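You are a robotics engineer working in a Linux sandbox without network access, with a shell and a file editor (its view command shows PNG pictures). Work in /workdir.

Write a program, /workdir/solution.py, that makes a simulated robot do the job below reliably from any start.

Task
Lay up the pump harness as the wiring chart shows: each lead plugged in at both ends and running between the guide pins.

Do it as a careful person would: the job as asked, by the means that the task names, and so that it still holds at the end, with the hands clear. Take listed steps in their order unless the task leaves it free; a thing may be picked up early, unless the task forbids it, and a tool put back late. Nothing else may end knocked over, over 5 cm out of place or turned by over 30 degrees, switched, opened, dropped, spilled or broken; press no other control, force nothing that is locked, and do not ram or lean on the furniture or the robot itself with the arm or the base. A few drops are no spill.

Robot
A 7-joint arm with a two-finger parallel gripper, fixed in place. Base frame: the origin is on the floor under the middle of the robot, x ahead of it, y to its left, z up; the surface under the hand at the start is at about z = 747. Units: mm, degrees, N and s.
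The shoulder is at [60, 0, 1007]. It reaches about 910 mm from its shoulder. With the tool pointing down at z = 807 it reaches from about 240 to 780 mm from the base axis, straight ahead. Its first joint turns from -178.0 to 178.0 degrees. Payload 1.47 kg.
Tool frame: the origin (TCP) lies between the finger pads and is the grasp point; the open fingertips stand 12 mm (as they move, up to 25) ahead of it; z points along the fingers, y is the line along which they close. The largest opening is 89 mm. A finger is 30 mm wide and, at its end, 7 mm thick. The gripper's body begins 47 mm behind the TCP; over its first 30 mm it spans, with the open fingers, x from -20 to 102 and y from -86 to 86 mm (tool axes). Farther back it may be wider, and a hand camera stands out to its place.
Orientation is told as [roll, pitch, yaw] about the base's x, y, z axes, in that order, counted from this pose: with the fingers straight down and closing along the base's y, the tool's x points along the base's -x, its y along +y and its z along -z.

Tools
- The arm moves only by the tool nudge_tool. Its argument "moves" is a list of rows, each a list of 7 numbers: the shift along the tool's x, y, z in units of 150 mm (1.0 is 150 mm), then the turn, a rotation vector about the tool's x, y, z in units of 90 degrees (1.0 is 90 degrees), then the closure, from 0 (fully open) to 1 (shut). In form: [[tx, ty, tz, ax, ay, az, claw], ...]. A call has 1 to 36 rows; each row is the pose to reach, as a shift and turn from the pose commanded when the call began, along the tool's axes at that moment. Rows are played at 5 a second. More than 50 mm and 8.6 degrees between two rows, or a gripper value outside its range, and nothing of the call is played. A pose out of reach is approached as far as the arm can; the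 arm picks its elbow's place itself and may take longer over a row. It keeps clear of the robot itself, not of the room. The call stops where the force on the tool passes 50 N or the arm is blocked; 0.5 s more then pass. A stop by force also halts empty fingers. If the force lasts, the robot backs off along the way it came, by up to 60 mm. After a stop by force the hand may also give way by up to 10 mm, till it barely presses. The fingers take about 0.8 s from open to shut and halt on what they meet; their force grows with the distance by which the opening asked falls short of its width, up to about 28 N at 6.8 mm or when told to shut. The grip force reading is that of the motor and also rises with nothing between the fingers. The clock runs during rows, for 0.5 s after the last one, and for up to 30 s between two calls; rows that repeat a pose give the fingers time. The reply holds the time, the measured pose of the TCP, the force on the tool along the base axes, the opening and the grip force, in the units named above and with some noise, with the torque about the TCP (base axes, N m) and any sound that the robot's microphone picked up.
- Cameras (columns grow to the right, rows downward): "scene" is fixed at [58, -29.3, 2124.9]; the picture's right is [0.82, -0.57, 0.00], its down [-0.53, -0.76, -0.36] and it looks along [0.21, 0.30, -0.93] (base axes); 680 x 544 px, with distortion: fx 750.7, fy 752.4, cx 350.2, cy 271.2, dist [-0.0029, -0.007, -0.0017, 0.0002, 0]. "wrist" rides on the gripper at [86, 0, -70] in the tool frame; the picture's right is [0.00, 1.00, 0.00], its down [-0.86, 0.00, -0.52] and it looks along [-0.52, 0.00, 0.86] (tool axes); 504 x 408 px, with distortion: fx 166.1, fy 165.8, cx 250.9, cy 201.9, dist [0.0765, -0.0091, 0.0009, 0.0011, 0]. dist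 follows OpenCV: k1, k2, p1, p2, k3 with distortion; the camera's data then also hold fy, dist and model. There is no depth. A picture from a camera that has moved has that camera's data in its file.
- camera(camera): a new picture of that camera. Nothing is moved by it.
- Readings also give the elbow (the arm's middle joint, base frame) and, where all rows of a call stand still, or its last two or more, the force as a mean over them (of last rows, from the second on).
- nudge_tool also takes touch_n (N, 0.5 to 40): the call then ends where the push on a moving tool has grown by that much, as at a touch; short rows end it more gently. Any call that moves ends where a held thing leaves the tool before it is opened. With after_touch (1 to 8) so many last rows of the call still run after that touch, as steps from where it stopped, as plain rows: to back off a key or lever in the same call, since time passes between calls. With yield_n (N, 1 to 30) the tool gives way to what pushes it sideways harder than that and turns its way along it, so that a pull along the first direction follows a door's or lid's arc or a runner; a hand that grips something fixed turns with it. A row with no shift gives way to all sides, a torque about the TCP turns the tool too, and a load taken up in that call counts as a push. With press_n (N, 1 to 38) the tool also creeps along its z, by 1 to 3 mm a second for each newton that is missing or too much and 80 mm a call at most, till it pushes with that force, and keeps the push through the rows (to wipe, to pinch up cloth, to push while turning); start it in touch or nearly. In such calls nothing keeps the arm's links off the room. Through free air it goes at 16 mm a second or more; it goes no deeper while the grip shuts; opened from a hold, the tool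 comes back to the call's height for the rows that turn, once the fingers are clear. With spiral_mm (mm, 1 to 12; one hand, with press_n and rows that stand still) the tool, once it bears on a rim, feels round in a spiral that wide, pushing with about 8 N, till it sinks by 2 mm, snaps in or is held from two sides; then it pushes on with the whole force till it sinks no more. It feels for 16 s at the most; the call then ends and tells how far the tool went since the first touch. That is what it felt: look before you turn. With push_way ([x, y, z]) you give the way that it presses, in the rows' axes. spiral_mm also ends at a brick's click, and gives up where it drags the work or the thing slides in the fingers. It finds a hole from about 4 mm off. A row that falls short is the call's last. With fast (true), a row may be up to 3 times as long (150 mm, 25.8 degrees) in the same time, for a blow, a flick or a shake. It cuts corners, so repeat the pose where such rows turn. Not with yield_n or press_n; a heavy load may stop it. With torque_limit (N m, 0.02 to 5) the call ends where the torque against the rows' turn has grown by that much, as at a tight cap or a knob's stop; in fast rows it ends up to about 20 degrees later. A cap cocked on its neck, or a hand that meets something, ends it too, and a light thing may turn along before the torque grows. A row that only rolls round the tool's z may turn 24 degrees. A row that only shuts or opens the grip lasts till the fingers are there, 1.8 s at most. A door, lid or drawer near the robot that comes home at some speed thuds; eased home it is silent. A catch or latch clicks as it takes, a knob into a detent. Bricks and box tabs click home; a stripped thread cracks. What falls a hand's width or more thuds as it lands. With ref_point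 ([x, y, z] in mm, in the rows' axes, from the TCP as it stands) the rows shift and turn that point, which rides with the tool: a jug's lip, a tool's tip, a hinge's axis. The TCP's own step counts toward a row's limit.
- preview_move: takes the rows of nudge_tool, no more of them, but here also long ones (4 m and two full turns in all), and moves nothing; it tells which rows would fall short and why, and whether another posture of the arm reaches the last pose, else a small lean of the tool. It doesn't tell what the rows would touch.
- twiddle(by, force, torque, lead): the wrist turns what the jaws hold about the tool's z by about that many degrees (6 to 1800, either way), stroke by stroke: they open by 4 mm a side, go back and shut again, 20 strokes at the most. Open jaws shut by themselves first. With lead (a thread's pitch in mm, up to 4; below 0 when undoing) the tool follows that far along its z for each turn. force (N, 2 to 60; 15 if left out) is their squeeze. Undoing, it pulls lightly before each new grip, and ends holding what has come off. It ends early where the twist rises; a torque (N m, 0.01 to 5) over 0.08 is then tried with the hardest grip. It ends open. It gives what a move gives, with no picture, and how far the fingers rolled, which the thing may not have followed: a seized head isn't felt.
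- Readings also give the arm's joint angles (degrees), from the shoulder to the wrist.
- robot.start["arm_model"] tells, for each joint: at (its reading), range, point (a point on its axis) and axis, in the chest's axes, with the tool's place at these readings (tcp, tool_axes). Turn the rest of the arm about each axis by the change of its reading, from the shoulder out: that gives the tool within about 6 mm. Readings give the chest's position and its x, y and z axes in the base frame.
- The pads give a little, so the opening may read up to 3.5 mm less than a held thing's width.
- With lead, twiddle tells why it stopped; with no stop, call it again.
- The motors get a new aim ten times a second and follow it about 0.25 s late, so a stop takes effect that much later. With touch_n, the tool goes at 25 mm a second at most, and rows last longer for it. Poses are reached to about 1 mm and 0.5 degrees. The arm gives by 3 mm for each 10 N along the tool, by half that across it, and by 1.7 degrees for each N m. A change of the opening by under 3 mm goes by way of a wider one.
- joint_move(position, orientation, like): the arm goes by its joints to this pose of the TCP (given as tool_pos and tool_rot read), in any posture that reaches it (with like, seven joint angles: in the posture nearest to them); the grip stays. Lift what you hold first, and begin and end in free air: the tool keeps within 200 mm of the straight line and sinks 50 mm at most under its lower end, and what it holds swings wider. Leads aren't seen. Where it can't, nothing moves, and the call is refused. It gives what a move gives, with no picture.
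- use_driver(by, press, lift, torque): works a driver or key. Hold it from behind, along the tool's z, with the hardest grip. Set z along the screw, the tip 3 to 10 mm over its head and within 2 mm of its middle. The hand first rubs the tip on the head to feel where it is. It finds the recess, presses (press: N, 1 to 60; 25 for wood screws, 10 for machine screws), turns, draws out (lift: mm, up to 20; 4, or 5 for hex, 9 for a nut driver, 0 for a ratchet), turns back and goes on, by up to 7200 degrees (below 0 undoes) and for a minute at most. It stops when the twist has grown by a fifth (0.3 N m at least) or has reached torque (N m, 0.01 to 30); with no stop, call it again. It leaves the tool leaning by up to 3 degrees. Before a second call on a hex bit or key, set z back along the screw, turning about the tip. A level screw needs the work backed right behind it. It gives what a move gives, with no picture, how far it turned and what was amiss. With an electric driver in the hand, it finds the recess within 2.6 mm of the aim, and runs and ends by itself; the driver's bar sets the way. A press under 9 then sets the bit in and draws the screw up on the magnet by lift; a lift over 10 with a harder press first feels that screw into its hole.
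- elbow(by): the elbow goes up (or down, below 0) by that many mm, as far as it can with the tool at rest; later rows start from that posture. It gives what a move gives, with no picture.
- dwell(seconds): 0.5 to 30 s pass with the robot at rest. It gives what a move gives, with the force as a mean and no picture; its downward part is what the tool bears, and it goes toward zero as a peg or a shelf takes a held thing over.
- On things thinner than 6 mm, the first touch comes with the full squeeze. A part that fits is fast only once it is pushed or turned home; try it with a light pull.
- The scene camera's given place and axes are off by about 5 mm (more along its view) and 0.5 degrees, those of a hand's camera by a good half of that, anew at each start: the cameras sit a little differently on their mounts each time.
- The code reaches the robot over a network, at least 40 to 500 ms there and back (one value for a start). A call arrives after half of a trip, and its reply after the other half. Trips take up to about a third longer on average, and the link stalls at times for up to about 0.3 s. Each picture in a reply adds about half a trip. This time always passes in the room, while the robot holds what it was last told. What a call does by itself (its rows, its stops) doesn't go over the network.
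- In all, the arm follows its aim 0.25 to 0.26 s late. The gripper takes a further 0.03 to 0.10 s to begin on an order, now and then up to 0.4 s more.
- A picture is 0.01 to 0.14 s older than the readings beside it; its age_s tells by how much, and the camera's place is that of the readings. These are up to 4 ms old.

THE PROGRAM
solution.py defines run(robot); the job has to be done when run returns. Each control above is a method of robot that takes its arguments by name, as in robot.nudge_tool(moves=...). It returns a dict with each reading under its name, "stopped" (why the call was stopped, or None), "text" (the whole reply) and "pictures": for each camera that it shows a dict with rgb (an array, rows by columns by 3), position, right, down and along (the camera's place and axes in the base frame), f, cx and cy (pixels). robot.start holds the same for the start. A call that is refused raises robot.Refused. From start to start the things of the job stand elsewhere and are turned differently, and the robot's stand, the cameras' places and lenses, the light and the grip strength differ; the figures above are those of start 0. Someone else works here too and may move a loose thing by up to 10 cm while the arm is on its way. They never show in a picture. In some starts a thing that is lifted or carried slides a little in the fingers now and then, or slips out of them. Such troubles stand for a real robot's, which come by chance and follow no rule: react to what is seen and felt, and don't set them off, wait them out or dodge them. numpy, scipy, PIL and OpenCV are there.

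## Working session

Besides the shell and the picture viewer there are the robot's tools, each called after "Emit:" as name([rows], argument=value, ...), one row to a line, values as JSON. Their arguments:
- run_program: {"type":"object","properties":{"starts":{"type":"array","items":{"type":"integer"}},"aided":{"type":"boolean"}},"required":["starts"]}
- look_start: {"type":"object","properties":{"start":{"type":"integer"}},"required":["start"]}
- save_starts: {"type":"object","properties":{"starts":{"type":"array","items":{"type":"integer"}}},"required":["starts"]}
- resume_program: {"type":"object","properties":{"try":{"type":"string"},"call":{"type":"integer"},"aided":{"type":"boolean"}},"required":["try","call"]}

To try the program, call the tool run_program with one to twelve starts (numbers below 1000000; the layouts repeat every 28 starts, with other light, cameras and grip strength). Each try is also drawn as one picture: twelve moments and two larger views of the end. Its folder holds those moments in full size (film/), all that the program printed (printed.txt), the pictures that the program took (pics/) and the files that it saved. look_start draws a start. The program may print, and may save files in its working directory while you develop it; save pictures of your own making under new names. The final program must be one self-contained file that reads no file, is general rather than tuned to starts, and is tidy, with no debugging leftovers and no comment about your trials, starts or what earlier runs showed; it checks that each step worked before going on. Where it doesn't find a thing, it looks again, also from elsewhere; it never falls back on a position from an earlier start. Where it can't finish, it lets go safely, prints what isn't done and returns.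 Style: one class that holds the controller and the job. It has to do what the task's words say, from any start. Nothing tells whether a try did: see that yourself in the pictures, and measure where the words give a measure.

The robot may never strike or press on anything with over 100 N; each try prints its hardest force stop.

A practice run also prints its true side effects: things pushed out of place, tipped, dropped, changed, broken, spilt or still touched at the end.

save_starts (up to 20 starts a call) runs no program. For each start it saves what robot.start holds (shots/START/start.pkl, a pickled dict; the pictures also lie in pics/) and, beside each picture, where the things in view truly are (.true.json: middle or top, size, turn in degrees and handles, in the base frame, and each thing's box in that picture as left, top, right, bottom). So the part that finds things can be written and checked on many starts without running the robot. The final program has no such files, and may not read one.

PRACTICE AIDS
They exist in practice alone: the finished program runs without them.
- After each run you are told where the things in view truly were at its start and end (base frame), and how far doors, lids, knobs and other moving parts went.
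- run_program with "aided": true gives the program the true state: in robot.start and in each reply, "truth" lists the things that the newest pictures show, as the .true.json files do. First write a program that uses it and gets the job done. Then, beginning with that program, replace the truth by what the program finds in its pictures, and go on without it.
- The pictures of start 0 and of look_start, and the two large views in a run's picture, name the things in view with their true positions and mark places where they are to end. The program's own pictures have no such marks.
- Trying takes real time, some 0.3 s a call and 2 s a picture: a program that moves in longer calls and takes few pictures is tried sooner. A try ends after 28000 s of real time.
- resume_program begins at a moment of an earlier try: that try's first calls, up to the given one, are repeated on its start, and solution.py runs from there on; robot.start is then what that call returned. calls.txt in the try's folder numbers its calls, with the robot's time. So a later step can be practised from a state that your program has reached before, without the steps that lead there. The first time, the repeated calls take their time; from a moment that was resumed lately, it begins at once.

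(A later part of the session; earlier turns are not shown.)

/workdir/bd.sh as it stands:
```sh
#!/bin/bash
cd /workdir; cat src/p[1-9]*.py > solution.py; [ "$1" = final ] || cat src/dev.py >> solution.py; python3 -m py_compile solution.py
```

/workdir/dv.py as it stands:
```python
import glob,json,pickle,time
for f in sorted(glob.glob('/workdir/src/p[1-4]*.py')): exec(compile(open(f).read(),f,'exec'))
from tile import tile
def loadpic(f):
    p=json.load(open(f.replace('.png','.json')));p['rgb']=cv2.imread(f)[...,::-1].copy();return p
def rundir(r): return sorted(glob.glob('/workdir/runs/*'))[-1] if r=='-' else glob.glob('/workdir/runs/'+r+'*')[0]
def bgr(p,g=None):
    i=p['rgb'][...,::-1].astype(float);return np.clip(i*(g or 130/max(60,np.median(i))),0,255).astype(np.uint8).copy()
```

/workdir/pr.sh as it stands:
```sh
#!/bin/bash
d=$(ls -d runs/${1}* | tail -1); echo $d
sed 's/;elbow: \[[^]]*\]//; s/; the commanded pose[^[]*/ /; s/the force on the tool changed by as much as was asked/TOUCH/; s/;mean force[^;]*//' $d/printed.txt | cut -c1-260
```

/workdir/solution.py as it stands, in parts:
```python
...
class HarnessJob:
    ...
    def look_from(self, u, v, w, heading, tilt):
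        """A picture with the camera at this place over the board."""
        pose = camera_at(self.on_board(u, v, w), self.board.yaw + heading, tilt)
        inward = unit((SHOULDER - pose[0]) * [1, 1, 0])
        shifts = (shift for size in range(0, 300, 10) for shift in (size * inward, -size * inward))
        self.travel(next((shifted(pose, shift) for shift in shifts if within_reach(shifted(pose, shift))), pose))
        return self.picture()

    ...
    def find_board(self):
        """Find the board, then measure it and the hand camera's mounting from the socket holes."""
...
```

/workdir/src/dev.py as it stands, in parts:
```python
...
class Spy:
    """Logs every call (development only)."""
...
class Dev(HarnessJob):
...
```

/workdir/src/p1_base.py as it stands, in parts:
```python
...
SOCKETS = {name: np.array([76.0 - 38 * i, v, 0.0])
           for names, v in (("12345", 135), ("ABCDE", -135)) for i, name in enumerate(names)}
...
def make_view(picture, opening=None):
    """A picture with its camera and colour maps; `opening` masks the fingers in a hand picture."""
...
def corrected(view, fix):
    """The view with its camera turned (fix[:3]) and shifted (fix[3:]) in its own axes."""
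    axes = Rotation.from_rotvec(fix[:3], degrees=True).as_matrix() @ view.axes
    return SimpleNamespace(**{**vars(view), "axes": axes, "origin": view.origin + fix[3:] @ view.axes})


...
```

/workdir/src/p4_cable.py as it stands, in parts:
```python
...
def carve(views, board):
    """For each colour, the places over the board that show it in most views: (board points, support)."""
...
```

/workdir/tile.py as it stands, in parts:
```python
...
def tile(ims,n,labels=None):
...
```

```bash
cd /workdir && cat src/p4_cable.py src/dev.py
```

```text
# ---------------------------------------------------------------- cables

def lies_across(view, z, near, reach):
    """Pairs of colours (upper, lower): somewhere the upper lead interrupts the run of the lower one."""
    span = np.arange(-reach, reach + 1, 1.5)
    plane = grid(near[0] + span, near[1] + span, [z])[:, :, 0]
    pixels = project(view, plane)
    flat = {colour: sample(view.colour[colour], pixels) for colour in WIRING}
    ways = along(np.arange(0, 180, 6.0))[:, None, :2] / 1.5

    def both_sides(colour, cells, distances):
        """For each cell and direction, the least of a colour at these distances to either side."""
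        steps = ways * np.r_[distances, np.negative(distances)][:, None]
        return sample(flat[colour], (cells[:, None, None] + steps)[..., ::-1]).min(-1)

    pairs = {}
    for upper in WIRING:
        for lower in WIRING:
            cells = np.argwhere((flat[upper] > .6) & (flat[lower] < .3) & (ndimage.maximum_filter(flat[lower], 9) > .5))
            if upper == lower or not len(cells):
                continue
            runs_on = both_sides(upper, cells, [4, 8, 12]).max(1)
            broken = np.max([both_sides(lower, cells, [gap, gap + 4, gap + 8]).max(1) for gap in (5, 8, 12)], axis=0)
            count = int((np.minimum(runs_on, broken) > .4).sum())
            if count:
                pairs[upper, lower] = count
    return pairs


def carve(views, board):
    """For each colour, the places over the board that show it in most views: (board points, support)."""
    cells = grid(np.arange(-240, 210, 3.0), np.arange(-222, 223, 3.0), np.arange(TABLE_W + 2, 170, 3.0)).reshape(-1, 3)
    u, v, w = abs(cells[:, 0]), abs(cells[:, 1]), cells[:, 2]
    solid = ((u < 115) & (v < 175) & (w < BOARD_W)) | ((u < 96) & (v > 107) & (v < 156) & (w < 1))
    cells = cells[~solid]
    pixels = [project(view, to_base(board, cells)).astype(np.float32) for view in views]
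    shown = [sample(view.clear, at) for view, at in zip(views, pixels)]
    found = {}
    for colour in WIRING:
        total = 0
        for view, at, clear in zip(views, pixels, shown):
            own = view.colour[colour]
            own = own - .6 * cv2.morphologyEx(own, cv2.MORPH_OPEN, np.ones((13, 13), np.uint8))
            hidden = np.max([view.colour[other] for other in WIRING if other != colour], axis=0)
            evidence = np.maximum((own + cv2.dilate(own, np.ones((3, 3), np.uint8))) / 2, .3 * hidden)
            total = total + sample(evidence, at) + .5 * (1 - clear)
        support = total / len(views)
        keep = (support > .45) & (sum(shown) > 1.5)
        found[colour] = cells[keep], support[keep]
    return found


def trace(cells, support, start, end):
    """The cable's course through the carved places from `start` to `end`, a point every 2 mm; or None."""
    points, support = np.vstack([start, end, cells]), np.r_[.5, .5, support]
    tree = cKDTree(points)
    ends = [(k, j) for k in (0, 1) for j in tree.query_ball_point(points[k], 18)]
    a, b = np.vstack([tree.query_pairs(7, output_type="ndarray"), ends]).T
    cost = support ** -5.0
    lengths = np.linalg.norm(points[a] - points[b], axis=1) * (cost[a] + cost[b])
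    graph = sparse.coo_matrix((lengths, (a, b)), shape=(len(points),) * 2)
    distance, before = dijkstra(graph.tocsr(), directed=False, indices=1, return_predecessors=True)
    if not np.isfinite(distance[0]):
        return None
    chain = [0]
    while chain[-1] != 1:
        chain.append(before[chain[-1]])
    path = points[chain]
    path[1:-1] = [np.average(points[near], axis=0, weights=support[near] ** 8)
                  for near in tree.query_ball_point(path[1:-1], 5.5)]
    run = np.r_[0, np.cumsum(np.linalg.norm(np.diff(path, axis=0), axis=1))]
    path = np.stack([np.interp(np.arange(0, run[-1], 2), run, path[:, k]) for k in range(3)], -1)
    return ndimage.gaussian_filter1d(path, 2, axis=0, mode="nearest")


def crossings(path):
    """Where the course crosses the plane of the guide pins: (u, w) for each crossing."""
    k = np.flatnonzero((path[:-1, 1] > 0) != (path[1:, 1] > 0))
    share = (path[k, 1] / (path[k, 1] - path[k + 1, 1]))[:, None]
    return (path[k] * (1 - share) + path[k + 1] * share)[:, [0, 2]]


def in_guide(path):
    """Whether the course passes between the pins, down below their neck."""
    return path is not None and sum(abs(u) < 13 and w < NECK_W for u, w in crossings(path)) % 2 == 1




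import pickle, time


class Spy:
    """Logs every call (development only)."""
    def __init__(self, robot):
        self.r = robot; self.start = robot.start; self.Refused = robot.Refused; self.truth = robot.start.get('truth', []); self.n = self.pic = 0
    def __getattr__(self, name):
        def call(**kw):
            rep = getattr(self.r, name)(**kw); self.n += 1
            if name == 'camera':
                self.truth = rep.get('truth', []); self.pic += 1
                print('  . pic', self.pic, kw['camera'])
            else:
                t = [x for x in rep['text'].split('\n') if not x.startswith(('chest', 'joints allow', 'ft_t', 'grip_f', 'stops so', 'joint angles', 'clock', 'tool_rot'))]
                print('  .', self.n, '%.0fs' % rep['clock'], name[:5], len(kw.get('moves', [])), {k: v for k, v in kw.items() if k in ('touch_n', 'press_n')} or '', ';'.join(t).replace('contact_force', 'F').replace('tool_pos', 'P').replace('opening', 'op'), np.round(rep['joint angles']).astype(int).tolist())
            return rep
        return call


class Dev(HarnessJob):
    def debug_plug(self, colour, *plugs):
        T = [t for t in self.robot.truth if t['name'] == colour + ' harness plug']
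        for q in plugs:
            s = 'PLUG %s fit %.2f at %s h %.0f p %.0f' % (colour, q.fit, q.centre.round(1), q.heading, q.pitch)
            if T:
                t = min(T, key=lambda t: np.linalg.norm(q.centre - t['centre'])); e = q.centre - t['centre']
                s += ' ERR along %.1f side %.1f z %.1f head %.0f tilt %s' % (e @ along(q.heading), e @ along(q.heading + 90), e[2], (q.heading - t.get('yaw', 0)) % 180 - 90, t.get('tilt'))
            print(s)
    def debug_paths(self, paths):
        print('PATHS', {c: None if p is None else (2 * len(p), crossings(p).round().tolist(), bool(in_guide(p))) for c, p in paths.items()})
        pickle.dump((self.board, self.fix, paths, self.robot.pic), open('paths%03d.pkl' % self.robot.pic, 'wb'))
    def debug_snap(self):
        self.robot.camera(camera='wrist')


def run(robot):
    Dev(Spy(robot)).run()
```

```bash
cd /workdir && cat src/p5_job.py
```

```text
# ---------------------------------------------------------------- hand poses: (fingertips, heading, tilt)

SHOULDER = np.array([60.0, 0.0, 1007.0])
LEAN = 10.0                # a plug is held this far off square, to keep the wrist off the table later
JAWS = 26.0                # the opening with which the hand travels and looks
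CRUISE_W = 150.0


def plug_grip(centre, heading, pitch, lean=LEAN):
    """The hand pose that holds a plug whose cable leaves it with this heading and pitch."""
    return centre + 5.5 * along(heading, pitch) - 2.4 * along(heading, pitch + 90), heading, pitch - lean


def camera_at(place, heading, tilt):
    return place + hand_axes(heading, tilt) @ ([0, 0, FINGERTIP] - CAMERA), heading, tilt


def shifted(pose, shift):
    return pose[0] + shift, pose[1], pose[2]


def within_reach(pose):
    """Whether the wrist lies comfortably between the arm's folded and stretched lengths."""
    fingers = hand_axes(pose[1], pose[2])[:, 2]
    wrist = pose[0] - (FINGERTIP + 247) * fingers - SHOULDER
    axial = wrist @ fingers
    return np.linalg.norm(wrist) > 185 and np.hypot(axial, np.linalg.norm(wrist - axial * fingers) - 76) < 634


def unwound(heading, place):
    """The heading within half a turn of straight outward, where the wrist's last joint has room."""
    outward = heading_of(place - SHOULDER)
    return outward + wrap(heading - outward)


# ---------------------------------------------------------------- the job

class HarnessJob:
    """Controls the arm and lays up the harness.  A step that fails its check raises RuntimeError."""

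    def __init__(self, robot):
        self.robot = robot
        self.claw = 0.0
        self.board = None
        self.fix = np.zeros(6)
        self.home = set()
        self.note(robot.start, adopt=True)

    # ------------------------------------------------------------ moving

    def note(self, reply, adopt):
        """Keep a reply; with `adopt`, further rows count from the measured pose."""
        self.reply = reply
        if adopt:
            self.tcp = np.array(reply["tool_pos"], float)
            self.axes = turn("xyz", reply["tool_rot"]) @ TOOL_DOWN

    def pose(self):
        tip = self.tcp + FINGERTIP * self.axes[:, 2]
        heading = unwound(heading_of(self.axes[:, 1]) + 90, tip)
        return tip, heading, float(np.degrees(np.arctan2(self.axes[:, 2] @ along(heading), -self.axes[2, 2])))

    def play(self, steps, **options):
        """Run through (tcp, axes) steps; returns why the arm stopped, or None."""
        for first in range(0, len(steps), 36):
            part = steps[first:first + 36]
            rows = [[*(self.axes.T @ (tcp - self.tcp) / 150).tolist(),
                     *(Rotation.from_matrix(self.axes.T @ axes).as_rotvec(degrees=True) / 90).tolist(), self.claw]
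                    for tcp, axes in part]
            reply = self.robot.nudge_tool(moves=rows, **options)
            self.tcp, self.axes = part[-1]
            astray = np.linalg.norm(self.tcp - reply["tool_pos"]) > 6 or "out of reach" in reply["text"]
            self.note(reply, adopt=bool(reply["stopped"]) or "press_n" in options or astray)
            if reply["stopped"]:
                return reply["stopped"]
        return None

    def steps_through(self, poses, stride):
        steps, last = [], self.pose()
        for tip, heading, tilt in poses:
            change = tip - last[0], unwound(heading, tip) - last[1], tilt - last[2]
            count = int(max(np.linalg.norm(change[0]) / stride, np.hypot(*change[1:]) / 6)) + 1
            for share in np.arange(1, count + 1) / count:
                place, axes = last[0] + share * change[0], hand_axes(last[1] + share * change[1], last[2] + share * change[2])
                steps.append((place - FINGERTIP * axes[:, 2], axes))
            last = tip, last[1] + change[1], tilt
        roll = Rotation.from_matrix(self.axes.T @ steps[0][1])
        parts = int(np.degrees(roll.magnitude()) / 8) + 1
        return [(self.tcp, self.axes @ Rotation.from_rotvec(roll.as_rotvec() * k / parts).as_matrix())
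                for k in range(1, parts)] + steps

    def move(self, *poses, stride=36.0):
        """Go through these poses in free air."""
        steps = self.steps_through(poses, stride)
        stopped = self.play(steps + steps[-1:])
        if stopped:
            raise RuntimeError(f"the arm was stopped ({stopped})")

    def feel(self, *poses, limit=5.0, stride=5.0):
        """Go through these poses slowly, ending at a touch; returns how far short of the last one it ended."""
        self.note(self.reply, adopt=True)
        self.play(self.steps_through(poses, stride), touch_n=limit)
        return float(np.linalg.norm(self.pose()[0] - poses[-1][0]))

    def travel(self, pose, stride=36.0):
        """Go to a pose by way of a height that clears the board and its leads."""
        now = self.pose()
        height = max(self.board.origin[2] + CRUISE_W, min(now[0][2], pose[0][2]))
        way = [shifted(p, UP * (height - p[0][2])) for p in (now, pose) if p[0][2] < height - 1]
        self.move(*way, pose, stride=stride)

    def grip(self, opening):
        """Set the fingers; returns the opening that they reach."""
        claw = float(1 - opening / 89)
        if claw != self.claw:
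            self.claw = claw
            self.play([(self.tcp, self.axes)] * 2)
        return self.reply["opening"]

    def on_board(self, u, v, w):
        return to_base(self.board, [u, v, w])

    # ------------------------------------------------------------ looking

    def picture(self):
        picture = self.robot.camera(camera="wrist")["pictures"]["wrist"]
        return corrected(make_view(picture, self.reply["opening"]), self.fix)

    def look_from(self, u, v, w, heading, tilt):
        """A picture with the camera at this place over the board."""
        pose = camera_at(self.on_board(u, v, w), self.board.yaw + heading, tilt)
        inward = unit((SHOULDER - pose[0]) * [1, 1, 0])
        shifts = (shift for size in range(0, 300, 10) for shift in (size * inward, -size * inward))
        self.travel(next((shifted(pose, shift) for shift in shifts if within_reach(shifted(pose, shift))), pose))
        return self.picture()

    def survey(self):
        """Four pictures of the board from above its corners, starting with the nearer side."""
        side = 1 if wrap(self.pose()[1] - self.board.yaw) < 0 else -1
        return [self.look_from(u, 80 * s, 250, -90 * s, 31) for u, s in ((-70, side), (70, side), (70, -side), (-70, -side))]

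    def find_board(self):
        """Find the board, then measure it and the hand camera's mounting from the socket holes."""
        pictures = self.robot.start["pictures"]
        views = [make_view(pictures["scene"]), make_view(pictures["wrist"], self.reply["opening"])]
        self.grip(JAWS)
        tip, heading, tilt = self.pose()
        self.move((np.r_[tip[:2], 1100], heading, tilt))
        for bearing in (20, -25, 65, -70, 110, None):
            score, self.board = max(map(spot_board, views), key=lambda found: found[0])
            if score > .33:
                break
            if bearing is None:
                raise RuntimeError("the board was not found")
            self.face(bearing, bearing)
            views = [self.picture(), make_view(self.robot.camera(camera="scene")["pictures"]["scene"])]
        self.face(heading_of(self.board.origin - SHOULDER), self.board.yaw)
        for _ in range(3):
            views = [self.look_from(20, 0, 260, 0, 10)]
            score, board = spot_board(views[0])
            if score > .33:
                self.board = board
            self.board = fit_board(views, self.board)[0]
            self.board.origin[2] = SOCKET_Z
            for side in (1, -1):
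                views.append(self.look_from(-40, 230 * side, 190, -70 * side, 65))
                views.append(self.look_from(0, 60 * side, 230, -90 * side, 20))
            self.board, self.fix, used = fit_board([corrected(view, -self.fix) for view in views], self.board)
            if used >= 18:
                return
        raise RuntimeError("the sockets could not be measured")

    def face(self, bearing, heading):
        """Bring the arm into its plain elbow-up posture, high over the table."""
        pose = SHOULDER * [1, 1, 0] + 330 * along(bearing) + 1085 * UP, heading, 0.0
        axes = hand_axes(heading, 0)
        try:
            self.note(self.robot.joint_move(
                position=(pose[0] - FINGERTIP * axes[:, 2]).tolist(),
                orientation=Rotation.from_matrix(axes @ TOOL_DOWN).as_euler("xyz", degrees=True).tolist(),
                like=[float(bearing), 0.0, 0.0, 100.0, 0.0, 70.0, float(bearing - heading)]), adopt=True)
        except self.robot.Refused:
            self.move(pose)

    def loose_plugs(self, view, colour):
        """Plugs of this colour in the view that are not in a socket."""
        table = self.board.origin[2] + TABLE_W
        plugs = [plug for plug in spot_plugs(view, colour, table + 6, view.origin, 330) if plug.fit > .6]
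        return [plug for plug in plugs if abs(to_board(self.board, plug.centre)[1]) > 180]

    def measure_plug(self, colour, plug):
        """Look closely from two places, ending right over the plug."""
        table = self.board.origin[2] + TABLE_W
        above = shifted(plug_grip(plug.centre, plug.heading, 0), 80 * UP)
        side = along(plug.heading + 90)
        side *= np.sign(side @ (plug.centre - self.board.origin))
        self.travel(shifted(above, 70 * side - 25 * along(plug.heading) + 10 * UP))
        views = [self.picture()]
        self.move(above)
        views.append(self.picture())
        start = [*plug.centre[:2], table + 6, plug.heading, 0]
        flat = refine_plug(views, colour, start, [3, 3, 0, 8, 0])
        free = refine_plug(views, colour, start, [3, 3, 4, 8, 8])
        self.debug_plug(colour, plug, flat, free)
        return free if free.fit > flat.fit + .06 else flat

    # ------------------------------------------------------------ plugging in

    def take(self, colour, plug):
        plug = self.measure_plug(colour, plug)
        if plug.fit < .55:
            raise RuntimeError(f"the {colour} plug is not where it was")
        pose = plug_grip(plug.centre, plug.heading, plug.pitch)
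        self.grip(18)
        self.move(shifted(pose, 45 * UP))
        short = self.feel(pose)
        if not 10.3 < self.grip(0) < 13.5:
            raise RuntimeError(f"the fingers did not close on the {colour} plug")
        self.move(shifted(pose, 100 * UP), stride=20)

    def socket_pose(self, name, lift):
        """The hand pose with the held plug `lift` above home; it is swung toward the robot as far as reach asks."""
        side = np.sign(SOCKETS[name][1])
        centre = to_base(self.board, SOCKETS[name] + UP * SEATED_W)
        poses = [plug_grip(centre, self.board.yaw - side * (90 - swing), 90) for swing in range(6, 42, 2)]
        return shifted(next(filter(within_reach, poses), poses[-1]), lift * UP)

    def plug_in(self, name):
        hover = self.socket_pose(name, 14.5)
        back = -along(hover[1])
        self.travel(shifted(hover, 35 * back + 40 * UP), stride=28)
        if self.feel(shifted(hover, 35 * back + 2 * UP), shifted(hover, 2 * UP)) < 4:
            self.feel(hover)
        self.play([(self.tcp, self.axes)] * 3, press_n=20, spiral_mm=5, push_way=(-self.axes[2]).tolist())
        snapped = "snap" in self.reply["text"]
        if not snapped:
            self.feel(shifted(self.pose(), -9 * UP), limit=22, stride=1)
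            snapped = "snap" in self.reply["text"]
        if not snapped:
            raise RuntimeError(f"the plug did not snap into socket {name}")
        self.home.add(name)
        self.grip(JAWS)
        self.move(shifted(self.pose(), 40 * back + 7 * UP))

    def connect(self, colour):
        side = 1 if colour in ("red", "green", "black") else -1
        first, second = WIRING[colour][::side]
        for name in (first, second):
            view = self.look_from(-190, 330 * side, 240, 0, 26)
            plugs = self.loose_plugs(view, colour)[:2 if name == first else 1]
            print([(p.centre.round(), round(p.fit, 2)) for p in plugs])
            plug = max(plugs, key=lambda plug: side * plug.centre @ along(plug.heading + 90) if len(plugs) < 2 else
                       side * plug.centre @ along(plugs[0].heading + 90))
            self.take(colour, plug)
            if name == second:
                over = self.socket_pose(name, 0)
                span = np.linalg.norm(SOCKETS[first] - SOCKETS[second])
                self.travel(shifted(over, UP * np.sqrt(370 ** 2 - span ** 2)), stride=28)
            self.plug_in(name)

    # ------------------------------------------------------------ laying in

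    def courses(self):
        """Trace every lead that is plugged in at both ends, in board coordinates."""
        found = carve(self.survey(), self.board)
        paths = {colour: trace(*found[colour], *(SOCKETS[name] + UP * BOOT_TOP_W for name in names))
                 for colour, names in WIRING.items() if self.home >= set(names)}
        self.debug_paths(paths)
        return paths

    def lay_in(self, colour, paths):
        """Take the cable near its middle and lower it between the pins."""
        path = paths[colour]
        others = np.vstack([p for c, p in paths.items() if c != colour and p is not None]
                           + [grid([-13.0, 13], [0.0], np.arange(PLATE_W, PIN_TOP_W + 3, 2)).reshape(-1, 3)])
        best = None
        for k in range(int(.33 * len(path)), int(.67 * len(path))):
            way = path[k + 7] - path[k - 7]
            heading, pitch = heading_of(way), pitch_of(way)
            offset = others - path[k]
            inside = (abs(offset @ along(heading)) < 19) & (abs(offset @ along(heading + 90)) < 19) & (offset[:, 2] > -10)
            cost = (abs(2 * k - len(path)) / 20 + inside.sum() + abs(pitch) / 10 + abs(wrap(heading + 90)) / 40
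                    + (28 - np.linalg.norm(way)))
            if best is None or cost < best[0]:
                best = cost, k, heading, pitch
        _, k, heading, pitch = best
        print("grasp", np.round(best, 1), path[k].round(), len(path))
        final = -90
        if abs(wrap(self.board.yaw + heading - heading_of(self.board.origin - SHOULDER))) > 110:
            heading, pitch, final = heading + 180, -pitch, 90
        tip = path[k] - 5 * UP
        tip[2] = max(tip[2], BOARD_W)
        pose = to_base(self.board, tip), self.board.yaw + heading, float(np.clip(pitch, -20, 20))
        self.travel(shifted(pose, 40 * UP))
        self.grip(20)
        self.feel(pose, limit=3)
        if not 1 < self.grip(0) < 9:
            raise RuntimeError(f"the fingers did not close on the {colour} cable")
        side = 1 if 2 * k < len(path) else -1
        over = self.on_board(0, 26 * side, PIN_TOP_W + 15), self.board.yaw + final, 0.0
        lifted = shifted(pose, UP * max(over[0][2] - pose[0][2], 8))
        self.feel(lifted, shifted(over, UP * (lifted[0][2] - over[0][2])), over, limit=4, stride=10)
        self.feel((self.on_board(0, 26 * side, -10), over[1], 0.0), limit=4)
        self.grip(14)
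        self.move(shifted(self.pose(), 70 * UP), stride=12)
        self.grip(JAWS)

    def run(self):
        self.find_board()
        print(self.board, self.fix.round(2))
        for colour in ("black", "blue", "red", "yellow", "green"):
            try:
                self.connect(colour)
                for _ in range(2):
                    paths = self.courses()
                    if in_guide(paths[colour]):
                        break
                    self.lay_in(colour, paths)
            except (RuntimeError, ValueError) as error:
                print("FAIL", error)
                self.grip(JAWS)
        self.courses()


def run(robot):
    HarnessJob(robot).run()
```

```bash
cd /workdir && ls runs runs/015_start4 runs/015_start4/pics runs/015_start9 && ./pr.sh 015_start4 | tail -50; cat t5.py vw.py zoom.py tile.py
```

```text
runs:
002_start1
004_start4
005_start32
006_start32
007_start32
008_start32
009_start32
011_start4
012_start4
013_start4
014_start4
015_start4
015_start9

runs/015_start4:
calls.txt
film
film.png
paths019.pkl
paths023.pkl
pics
printed.txt
solution.py

runs/015_start4/pics:
000_scene.json
000_scene.png
000_wrist.json
000_wrist.png
006_wrist.json
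006_wrist.png
009_wrist.json
009_wrist.png
011_wrist.json
011_wrist.png
014_wrist.json
014_wrist.png
016_wrist.json
016_wrist.png
019_wrist.json
019_wrist.png
021_wrist.json
021_wrist.png
023_wrist.json
023_wrist.png
041_wrist.json
041_wrist.png
044_wrist.json
044_wrist.png
046_wrist.json
046_wrist.png
049_wrist.json
049_wrist.png
066_wrist.json
066_wrist.png
068_wrist.json
068_wrist.png
070_wrist.json
070_wrist.png
088_wrist.json
088_wrist.png
091_wrist.json
091_wrist.png
093_wrist.json
093_wrist.png
096_wrist.json
096_wrist.png
109_wrist.json
109_wrist.png
111_wrist.json
111_wrist.png
114_wrist.json
114_wrist.png
116_wrist.json
116_wrist.png

runs/015_start9:
calls.txt
film
film.png
paths015.pkl
paths019.pkl
pics
printed.txt
solution.py
  . 61 137s nudge 27  P: [512.8, 107.4, 1044.5];F: [0.0, -0.2, -0.2];op: 12.0 [15, 28, 35, 97, -70, 124, 136]
  . 62 140s nudge 9  P: [509.7, 142.1, 848.0];F: [0.3, 0.0, -0.4];op: 12.0 [22, 53, 30, 90, -68, 120, 155]
  . 63 144s nudge 16 {'touch_n': 5.0} P: [510.0, 106.4, 811.9];F: [0.8, 0.2, -0.4];op: 12.0 [18, 54, 28, 95, -70, 115, 158]
  . 64 144s nudge 1 {'touch_n': 5.0} P: [510.6, 108.2, 809.4];F: [0.9, 0.2, -1.0];op: 12.0 [18, 54, 28, 94, -70, 115, 158]
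  . 65 149s nudge 3 {'press_n': 20} P: [511.0, 111.0, 792.3];F: [-0.6, -0.1, 0.1];op: 12.0;the tool went since the first touch: [-0.3, 1.9, -10.4];heard: snap;stopped in row 3: it sank and bears again, or is held from two sides [23, 61, 24, 88, -70, 119, 159]
  . 66 150s nudge 2  P: [511.0, 111.0, 792.3];F: [-0.7, -0.5, 0.7];op: 25.9 [23, 61, 24, 88, -70, 119, 159]
  . 67 151s nudge 3  P: [506.4, 151.1, 799.3];F: [0.4, 0.4, 0.6];op: 25.9 [28, 64, 24, 80, -69, 123, 157]
  . 68 155s nudge 16  P: [405.6, 67.7, 918.7];F: [-0.3, -0.7, 0.1];op: 25.9 [-8, -11, 35, 137, -24, 68, 127]
  . pic 16 wrist
  . 70 157s nudge 7  P: [544.8, 67.1, 918.9];F: [-0.3, 0.5, -0.2];op: 25.9 [-8, 17, 32, 109, -38, 75, 130]
  . pic 17 wrist
  . 72 165s nudge 33  P: [544.8, -167.8, 918.1];F: [-0.4, -0.8, 0.1];op: 25.9 [4, 29, -43, 96, 43, 88, -141]
  . pic 18 wrist
  . 74 167s nudge 7  P: [404.6, -167.2, 917.6];F: [-0.9, -0.3, -0.5];op: 25.9 [9, 3, -49, 124, 26, 77, -142]
  . pic 19 wrist
PATHS {'blue': (452, [[61.0, -11.0], [64.0, -13.0], [77.0, -16.0]], False)}
grasp [  4.7 116.   -2.5   0.4] [ 75.   0. -16.] 226
  . 76 173s nudge 23  P: [549.1, -49.6, 816.7];F: [0.4, -0.4, -0.3];op: 25.9 [11, 17, -17, 123, 7, 40, -8]
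  . 77 174s nudge 2  P: [549.2, -49.5, 816.9];F: [0.4, 0.3, 0.4];op: 20.0 [11, 17, -17, 123, 7, 40, -8]
  . 78 177s nudge 8 {'touch_n': 3} P: [551.0, -49.8, 779.3];F: [-0.1, -0.3, 0.4];op: 20.0;stopped in row 8: TOUCH [9, 22, -15, 123, 10, 36, -11]
  . 79 178s nudge 2  P: [551.0, -49.8, 779.3];F: [-0.2, 0.2, -0.1];op: 3.2 [9, 22, -15, 123, 10, 36, -11]
  . 80 185s nudge 23 {'touch_n': 4} P: [474.9, -75.8, 848.8];F: [0.0, 0.3, 0.1];op: 3.2 [15, 1, -25, 137, 1, 41, 79]
  . 81 188s nudge 13 {'touch_n': 4} P: [475.5, -75.3, 787.4];F: [0.4, -0.4, -0.9];op: 3.2 [14, 11, -23, 138, 8, 32, 74]
  . 82 190s nudge 2  P: [475.4, -75.7, 787.4];F: [-0.3, 0.6, -0.1];op: 14.2 [14, 11, -23, 138, 8, 32, 74]
  . 83 192s nudge 7  P: [475.4, -76.1, 857.4];F: [-0.3, -0.3, 0.5];op: 14.2 [14, 0, -25, 136, 0, 44, 80]
  . 84 193s nudge 2  P: [475.4, -76.1, 857.4];F: [0.4, 0.3, -0.2];op: 26.2 [14, 1, -25, 136, 0, 44, 80]
  . 85 196s nudge 11  P: [406.0, 68.8, 919.1];F: [-0.7, -0.4, -0.4];op: 26.2 [23, -8, 5, 136, -28, 71, 131]
  . pic 20 wrist
  . 87 198s nudge 7  P: [546.1, 67.3, 916.9];F: [-0.5, 0.5, 0.8];op: 26.2 [23, 15, -3, 109, -30, 71, 124]
  . pic 21 wrist
  . 89 205s nudge 33  P: [544.8, -168.4, 918.0];F: [-0.1, 0.9, -0.2];op: 26.2 [93, -52, -103, 98, -21, 76, -96]
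  . pic 22 wrist
  . 91 208s nudge 7  P: [405.7, -166.7, 917.7];F: [-0.3, 0.9, 0.4];op: 26.2 [59, -47, -86, 125, -19, 74, -102]
  . pic 23 wrist
PATHS {'blue': None}
Traceback (most recent call last):
  File "solution.py", line 772, in run
    Dev(Spy(robot)).run()
    ~~~~~~~~~~~~~~~~~~~^^
  File "solution.py", line 724, in run
    self.lay_in(colour, paths)
    ~~~~~~~~~~~^^^^^^^^^^^^^^^
  File "solution.py", line 683, in lay_in
    for k in range(int(.33 * len(path)), int(.67 * len(path))):
                             ~~~^^^^^^
TypeError: object of type 'NoneType' has no len()
from dv import *
fs=sorted(glob.glob(rundir('012')+'/pics/*wrist.png'))[:4]
V=[make_view(loadpic(f),0) for f in fs]
b=SimpleNamespace(origin=np.array([477,-48,772.]),yaw=1.)
b,fix,n=fit_board(V,b);V=[corrected(v,fix) for v in V]
t=time.time();C=carve(V,b);print(time.time()-t,{k:len(v[0]) for k,v in C.items()})
p=trace(*C['blue'],SOCKETS['A']+[0,0,35],to_board(b,[321,13,747]));print(time.time()-t,len(p)*2,p[::10].round(),crossings(p))
for v in V: print(lies_across(v,742,v.origin,400))
import sys,glob
from tile import *
d=sorted(glob.glob('runs/*'))[-1] if sys.argv[1]=='-' else glob.glob('runs/'+sys.argv[1]+'*')[0]
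cam=sys.argv[2];f=sorted(glob.glob(d+f'/pics/*{cam}.png'))
a,b=(int(sys.argv[3]),int(sys.argv[4])) if len(sys.argv)>4 else (1,99)
f=f[a:b];n=int(sys.argv[5]) if len(sys.argv)>5 else 4
ims=[cv2.imread(x) for x in f]
ims=[np.clip(i*(130/max(60,np.median(i))),0,255).astype(np.uint8) for i in ims]
cv2.imwrite(f'v/{cam}.png',tile(ims,n,[x.split('/')[-1][:3] for x in f]));print(d,len(f))
import cv2,numpy as np
from tile import tile
def zoom(f,x0,y0,x1,y1,k=6,g=1.5,grid=10):
    im=cv2.imread(f) if isinstance(f,str) else f
    c=cv2.resize(im[y0:y1,x0:x1],None,fx=k,fy=k,interpolation=cv2.INTER_CUBIC)
    c=np.clip(c*float(g),0,255).astype(np.uint8)
    if grid:
      for x in range((x0+grid-1)//grid*grid,x1,grid):
        X=int((x-x0+.5)*k);cv2.line(c,(X,0),(X,8),(0,255,255),1);cv2.putText(c,str(x),(X-12,20),0,.35,(0,255,255),1)
      for y in range((y0+grid-1)//grid*grid,y1,grid):
        Y=int((y-y0+.5)*k);cv2.line(c,(0,Y),(8,Y),(0,255,255),1);cv2.putText(c,str(y),(10,Y+4),0,.35,(0,255,255),1)
    return c
import cv2,numpy as np,sys
def tile(ims,n,labels=None):
    h=max(i.shape[0] for i in ims);w=max(i.shape[1] for i in ims)
    R=(len(ims)+n-1)//n
    o=np.zeros((R*h,n*w,3),np.uint8)
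    for k,i in enumerate(ims):
        i=i.copy()
        if i.ndim==2: i=cv2.cvtColor(i,cv2.COLOR_GRAY2BGR)
        if labels: cv2.putText(i,str(labels[k]),(5,20),0,0.7,(255,0,255),2)
        o[k//n*h:k//n*h+i.shape[0],k%n*w:k%n*w+i.shape[1]]=i
    return o
```

View /workdir/start0/pics/000_scene.png

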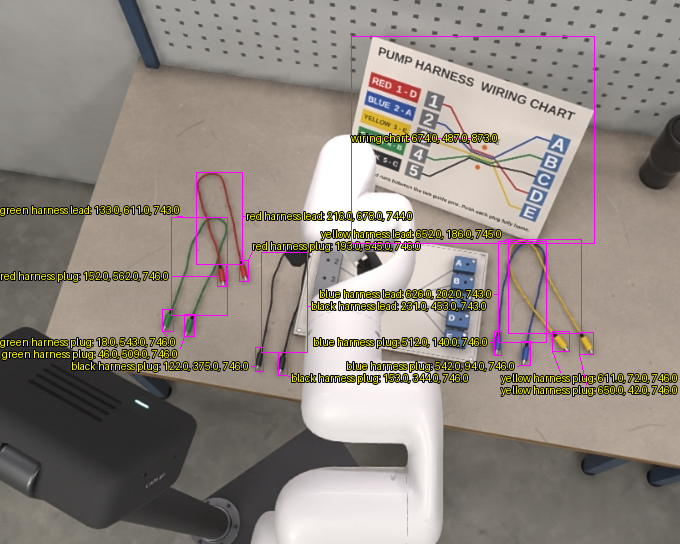

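```bash
cd /workdir && cat > t7.py <<'E'
from dv import *
import sys
d=rundir(sys.argv[1])
pk=sorted(glob.glob(d+'/paths*.pkl'))[int(sys.argv[2])]
board,fix,paths,pic=pickle.load(open(pk,'rb'))
fs=[f for f in sorted(glob.glob(d+'/pics/*wrist.png'))[1:]][pic-4:pic]
V=[corrected(make_view(loadpic(f),26),fix) for f in fs]
C=carve(V,board)
ims=[]
col=sys.argv[3]
for f,v in zip(fs,V):
    im=cv2.resize(bgr(loadpic(f)),None,fx=2,fy=2,interpolation=cv2.INTER_CUBIC)
    ims.append(im)
cv2.imwrite('v/a.png',tile(ims,2))
import matplotlib; matplotlib.use('Agg'); import matplotlib.pyplot as plt
c,s=C[col];fig,ax=plt.subplots(1,2,figsize=(16,7))
o=np.argsort(s)
ax[0].scatter(c[o,1],c[o,0],c=s[o],s=6);ax[1].scatter(c[o,1],c[o,2],c=s[o],s=6)
for a in ax:a.set_aspect('equal')
plt.savefig('v/b.png')
E
python3 t7.py 015_start4 -1 blue
```

```text
Traceback (most recent call last):
  File "/workdir/t7.py", line 15, in <module>
    import matplotlib; matplotlib.use('Agg'); import matplotlib.pyplot as plt
    ^^^^^^^^^^^^^^^^^
ModuleNotFoundError: No module named 'matplotlib'
```

```bash
cd /workdir && cat >> dv.py <<'E'
def plot_cells(C,paths=None,k=1.6):
    BG={'red':(0,0,255),'blue':(255,80,0),'yellow':(0,220,220),'green':(0,200,0),'black':(200,200,200)}
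    top=np.zeros((int(460*k),int(460*k),3),np.uint8);side=np.zeros((int(230*k),int(460*k),3),np.uint8);end=side.copy()
    T=lambda p:(int((230-p[1])*k),int((220-p[0])*k));S=lambda p:(int((230-p[1])*k),int((185-p[2])*k));E=lambda p:(int((240+p[0])*k),int((185-p[2])*k))
    for c,(cells,s) in C.items():
        for i in np.argsort(s):
            q=tuple(int(x*min(1,(s[i]-.3)/.6)) for x in BG[c])
            for im,F in((top,T),(side,S),(end,E)):cv2.circle(im,F(cells[i]),2,q,-1)
    for c,p in (paths or {}).items():
        if p is not None:
            for im,F in((top,T),(side,S),(end,E)):cv2.polylines(im,[np.array([F(x) for x in p])],False,BG[c] if not C else (255,255,255),2 if not C else 1)
    for s in SOCKETS.values():cv2.circle(top,T(s),5,(255,0,255),1)
    for u in(-13,13):
        cv2.circle(top,T([u,0,0]),5,(0,140,255),1);cv2.polylines(end,[np.array([E([u,0,-17]),E([u,0,10]),E([u*.4,0,23.5]),E([u*1.2,0,35])])],False,(0,140,255),1)
    cv2.line(side,S([0,175,-21]),S([0,-175,-21]),(90,90,90));cv2.line(end,E([115,175,-21]),E([-115,-175,-21]),(90,90,90))
    return np.hstack([top,np.vstack([side,end])[:top.shape[0]]])
E
sed -i '/^import matplotlib/,$d' t7.py && echo "cv2.imwrite('v/b.png',plot_cells({col:C[col]},paths))" >> t7.py && python3 t7.py 015_start4 -1 blue
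```

```text
(no output)
```

View /workdir/v/a.png

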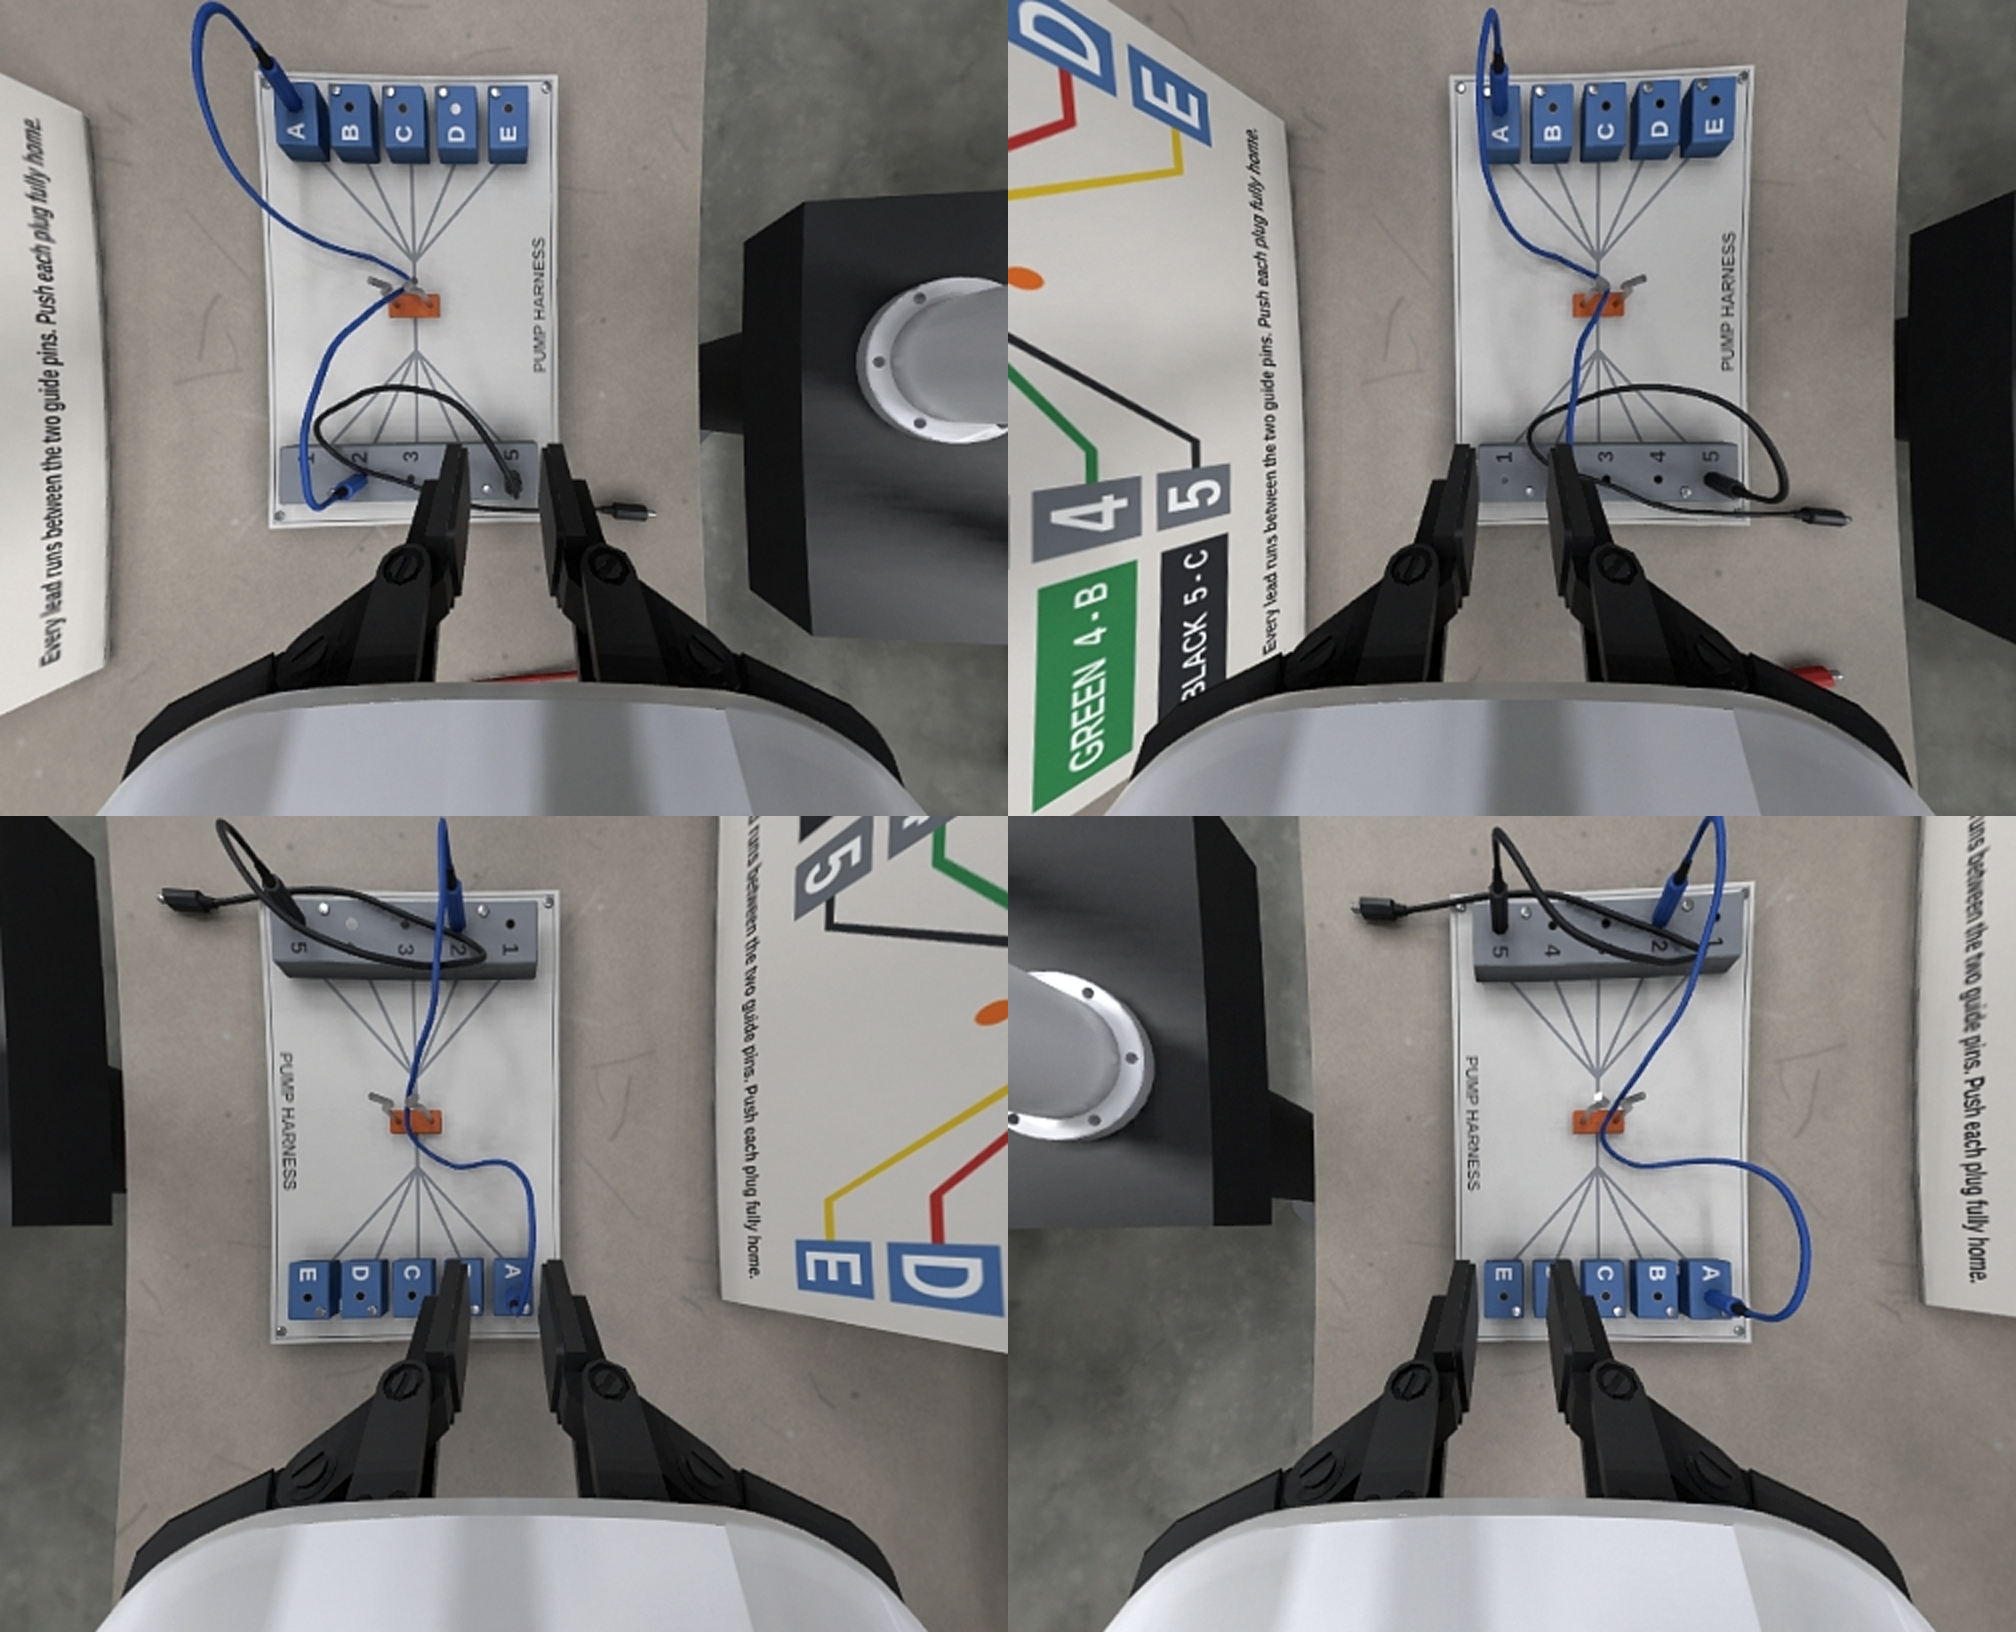

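View /workdir/v/b.png

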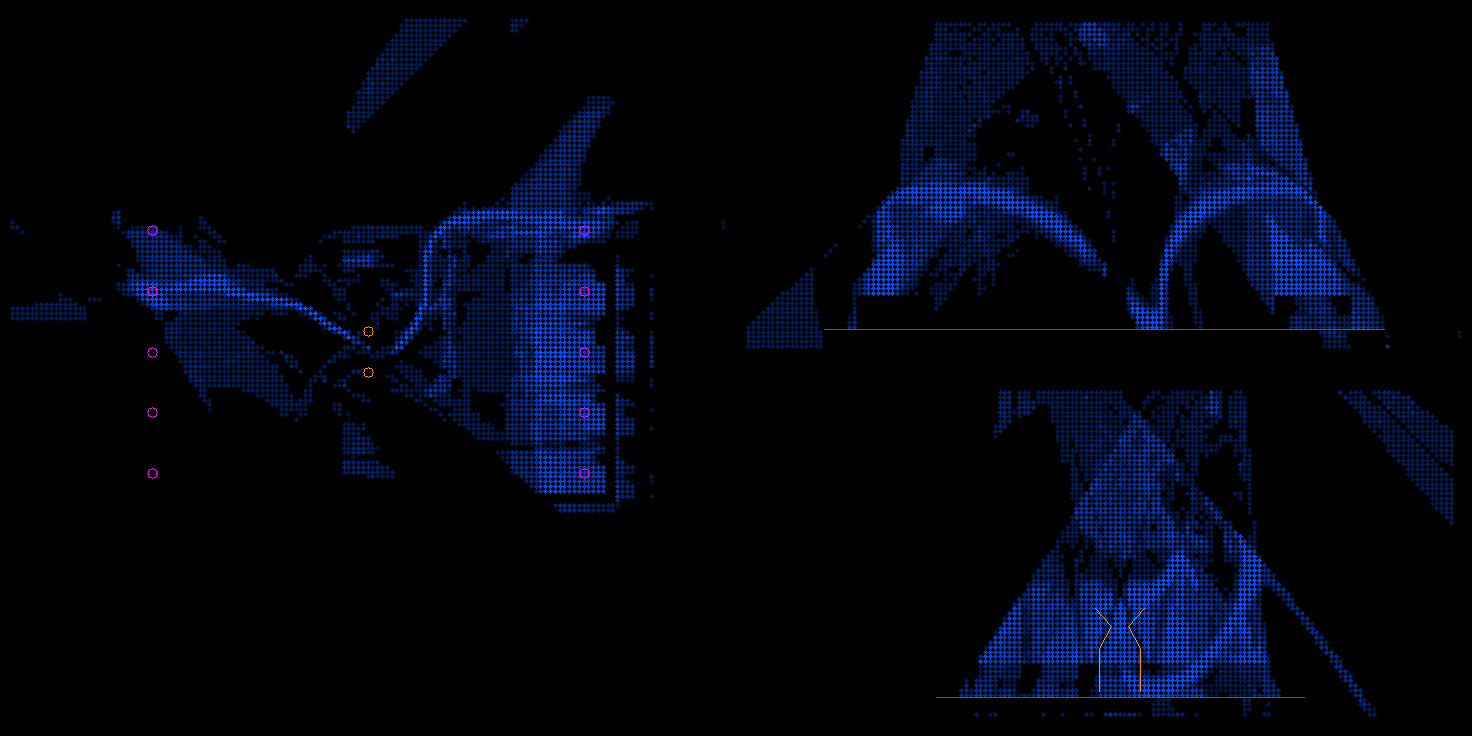

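```bash
cd /workdir && nproc && free -g | head -2 && python3 - <<'E'
s=open('src/dev.py').read()
s=s.replace("import pickle, time\n","import pickle, time, traceback\nLOG = open('log.txt', 'w', buffering=1)\ndef log(*a):\n    print(*a, file=LOG)\n")
s=s.replace("print('  . pic'","log('  . pic'").replace("print('  .', self.n","log('  .', self.n").replace("            print(s)","            log(s)").replace("print('PATHS'","log('PATHS'")
open('src/dev.py','w').write(s)
E
sed -i 's#\$d/printed.txt#$d/log.txt#' pr.sh
./bd.sh && cat >> solution.py <<'E'

def run(robot):
    j=Dev(Spy(robot)); j.find_board()
    for side in (-1,1):
        for v in (370,230): j.look_from(-170,side*v,250,0,26)
    pickle.dump((j.board,j.fix,j.robot.pic,robot.start.get('truth'),j.robot.truth),open('board.pkl','wb'))
E
```

```text
2
               total        used        free      shared  buff/cache   available
Mem:               3           0           3           0           0           3
```

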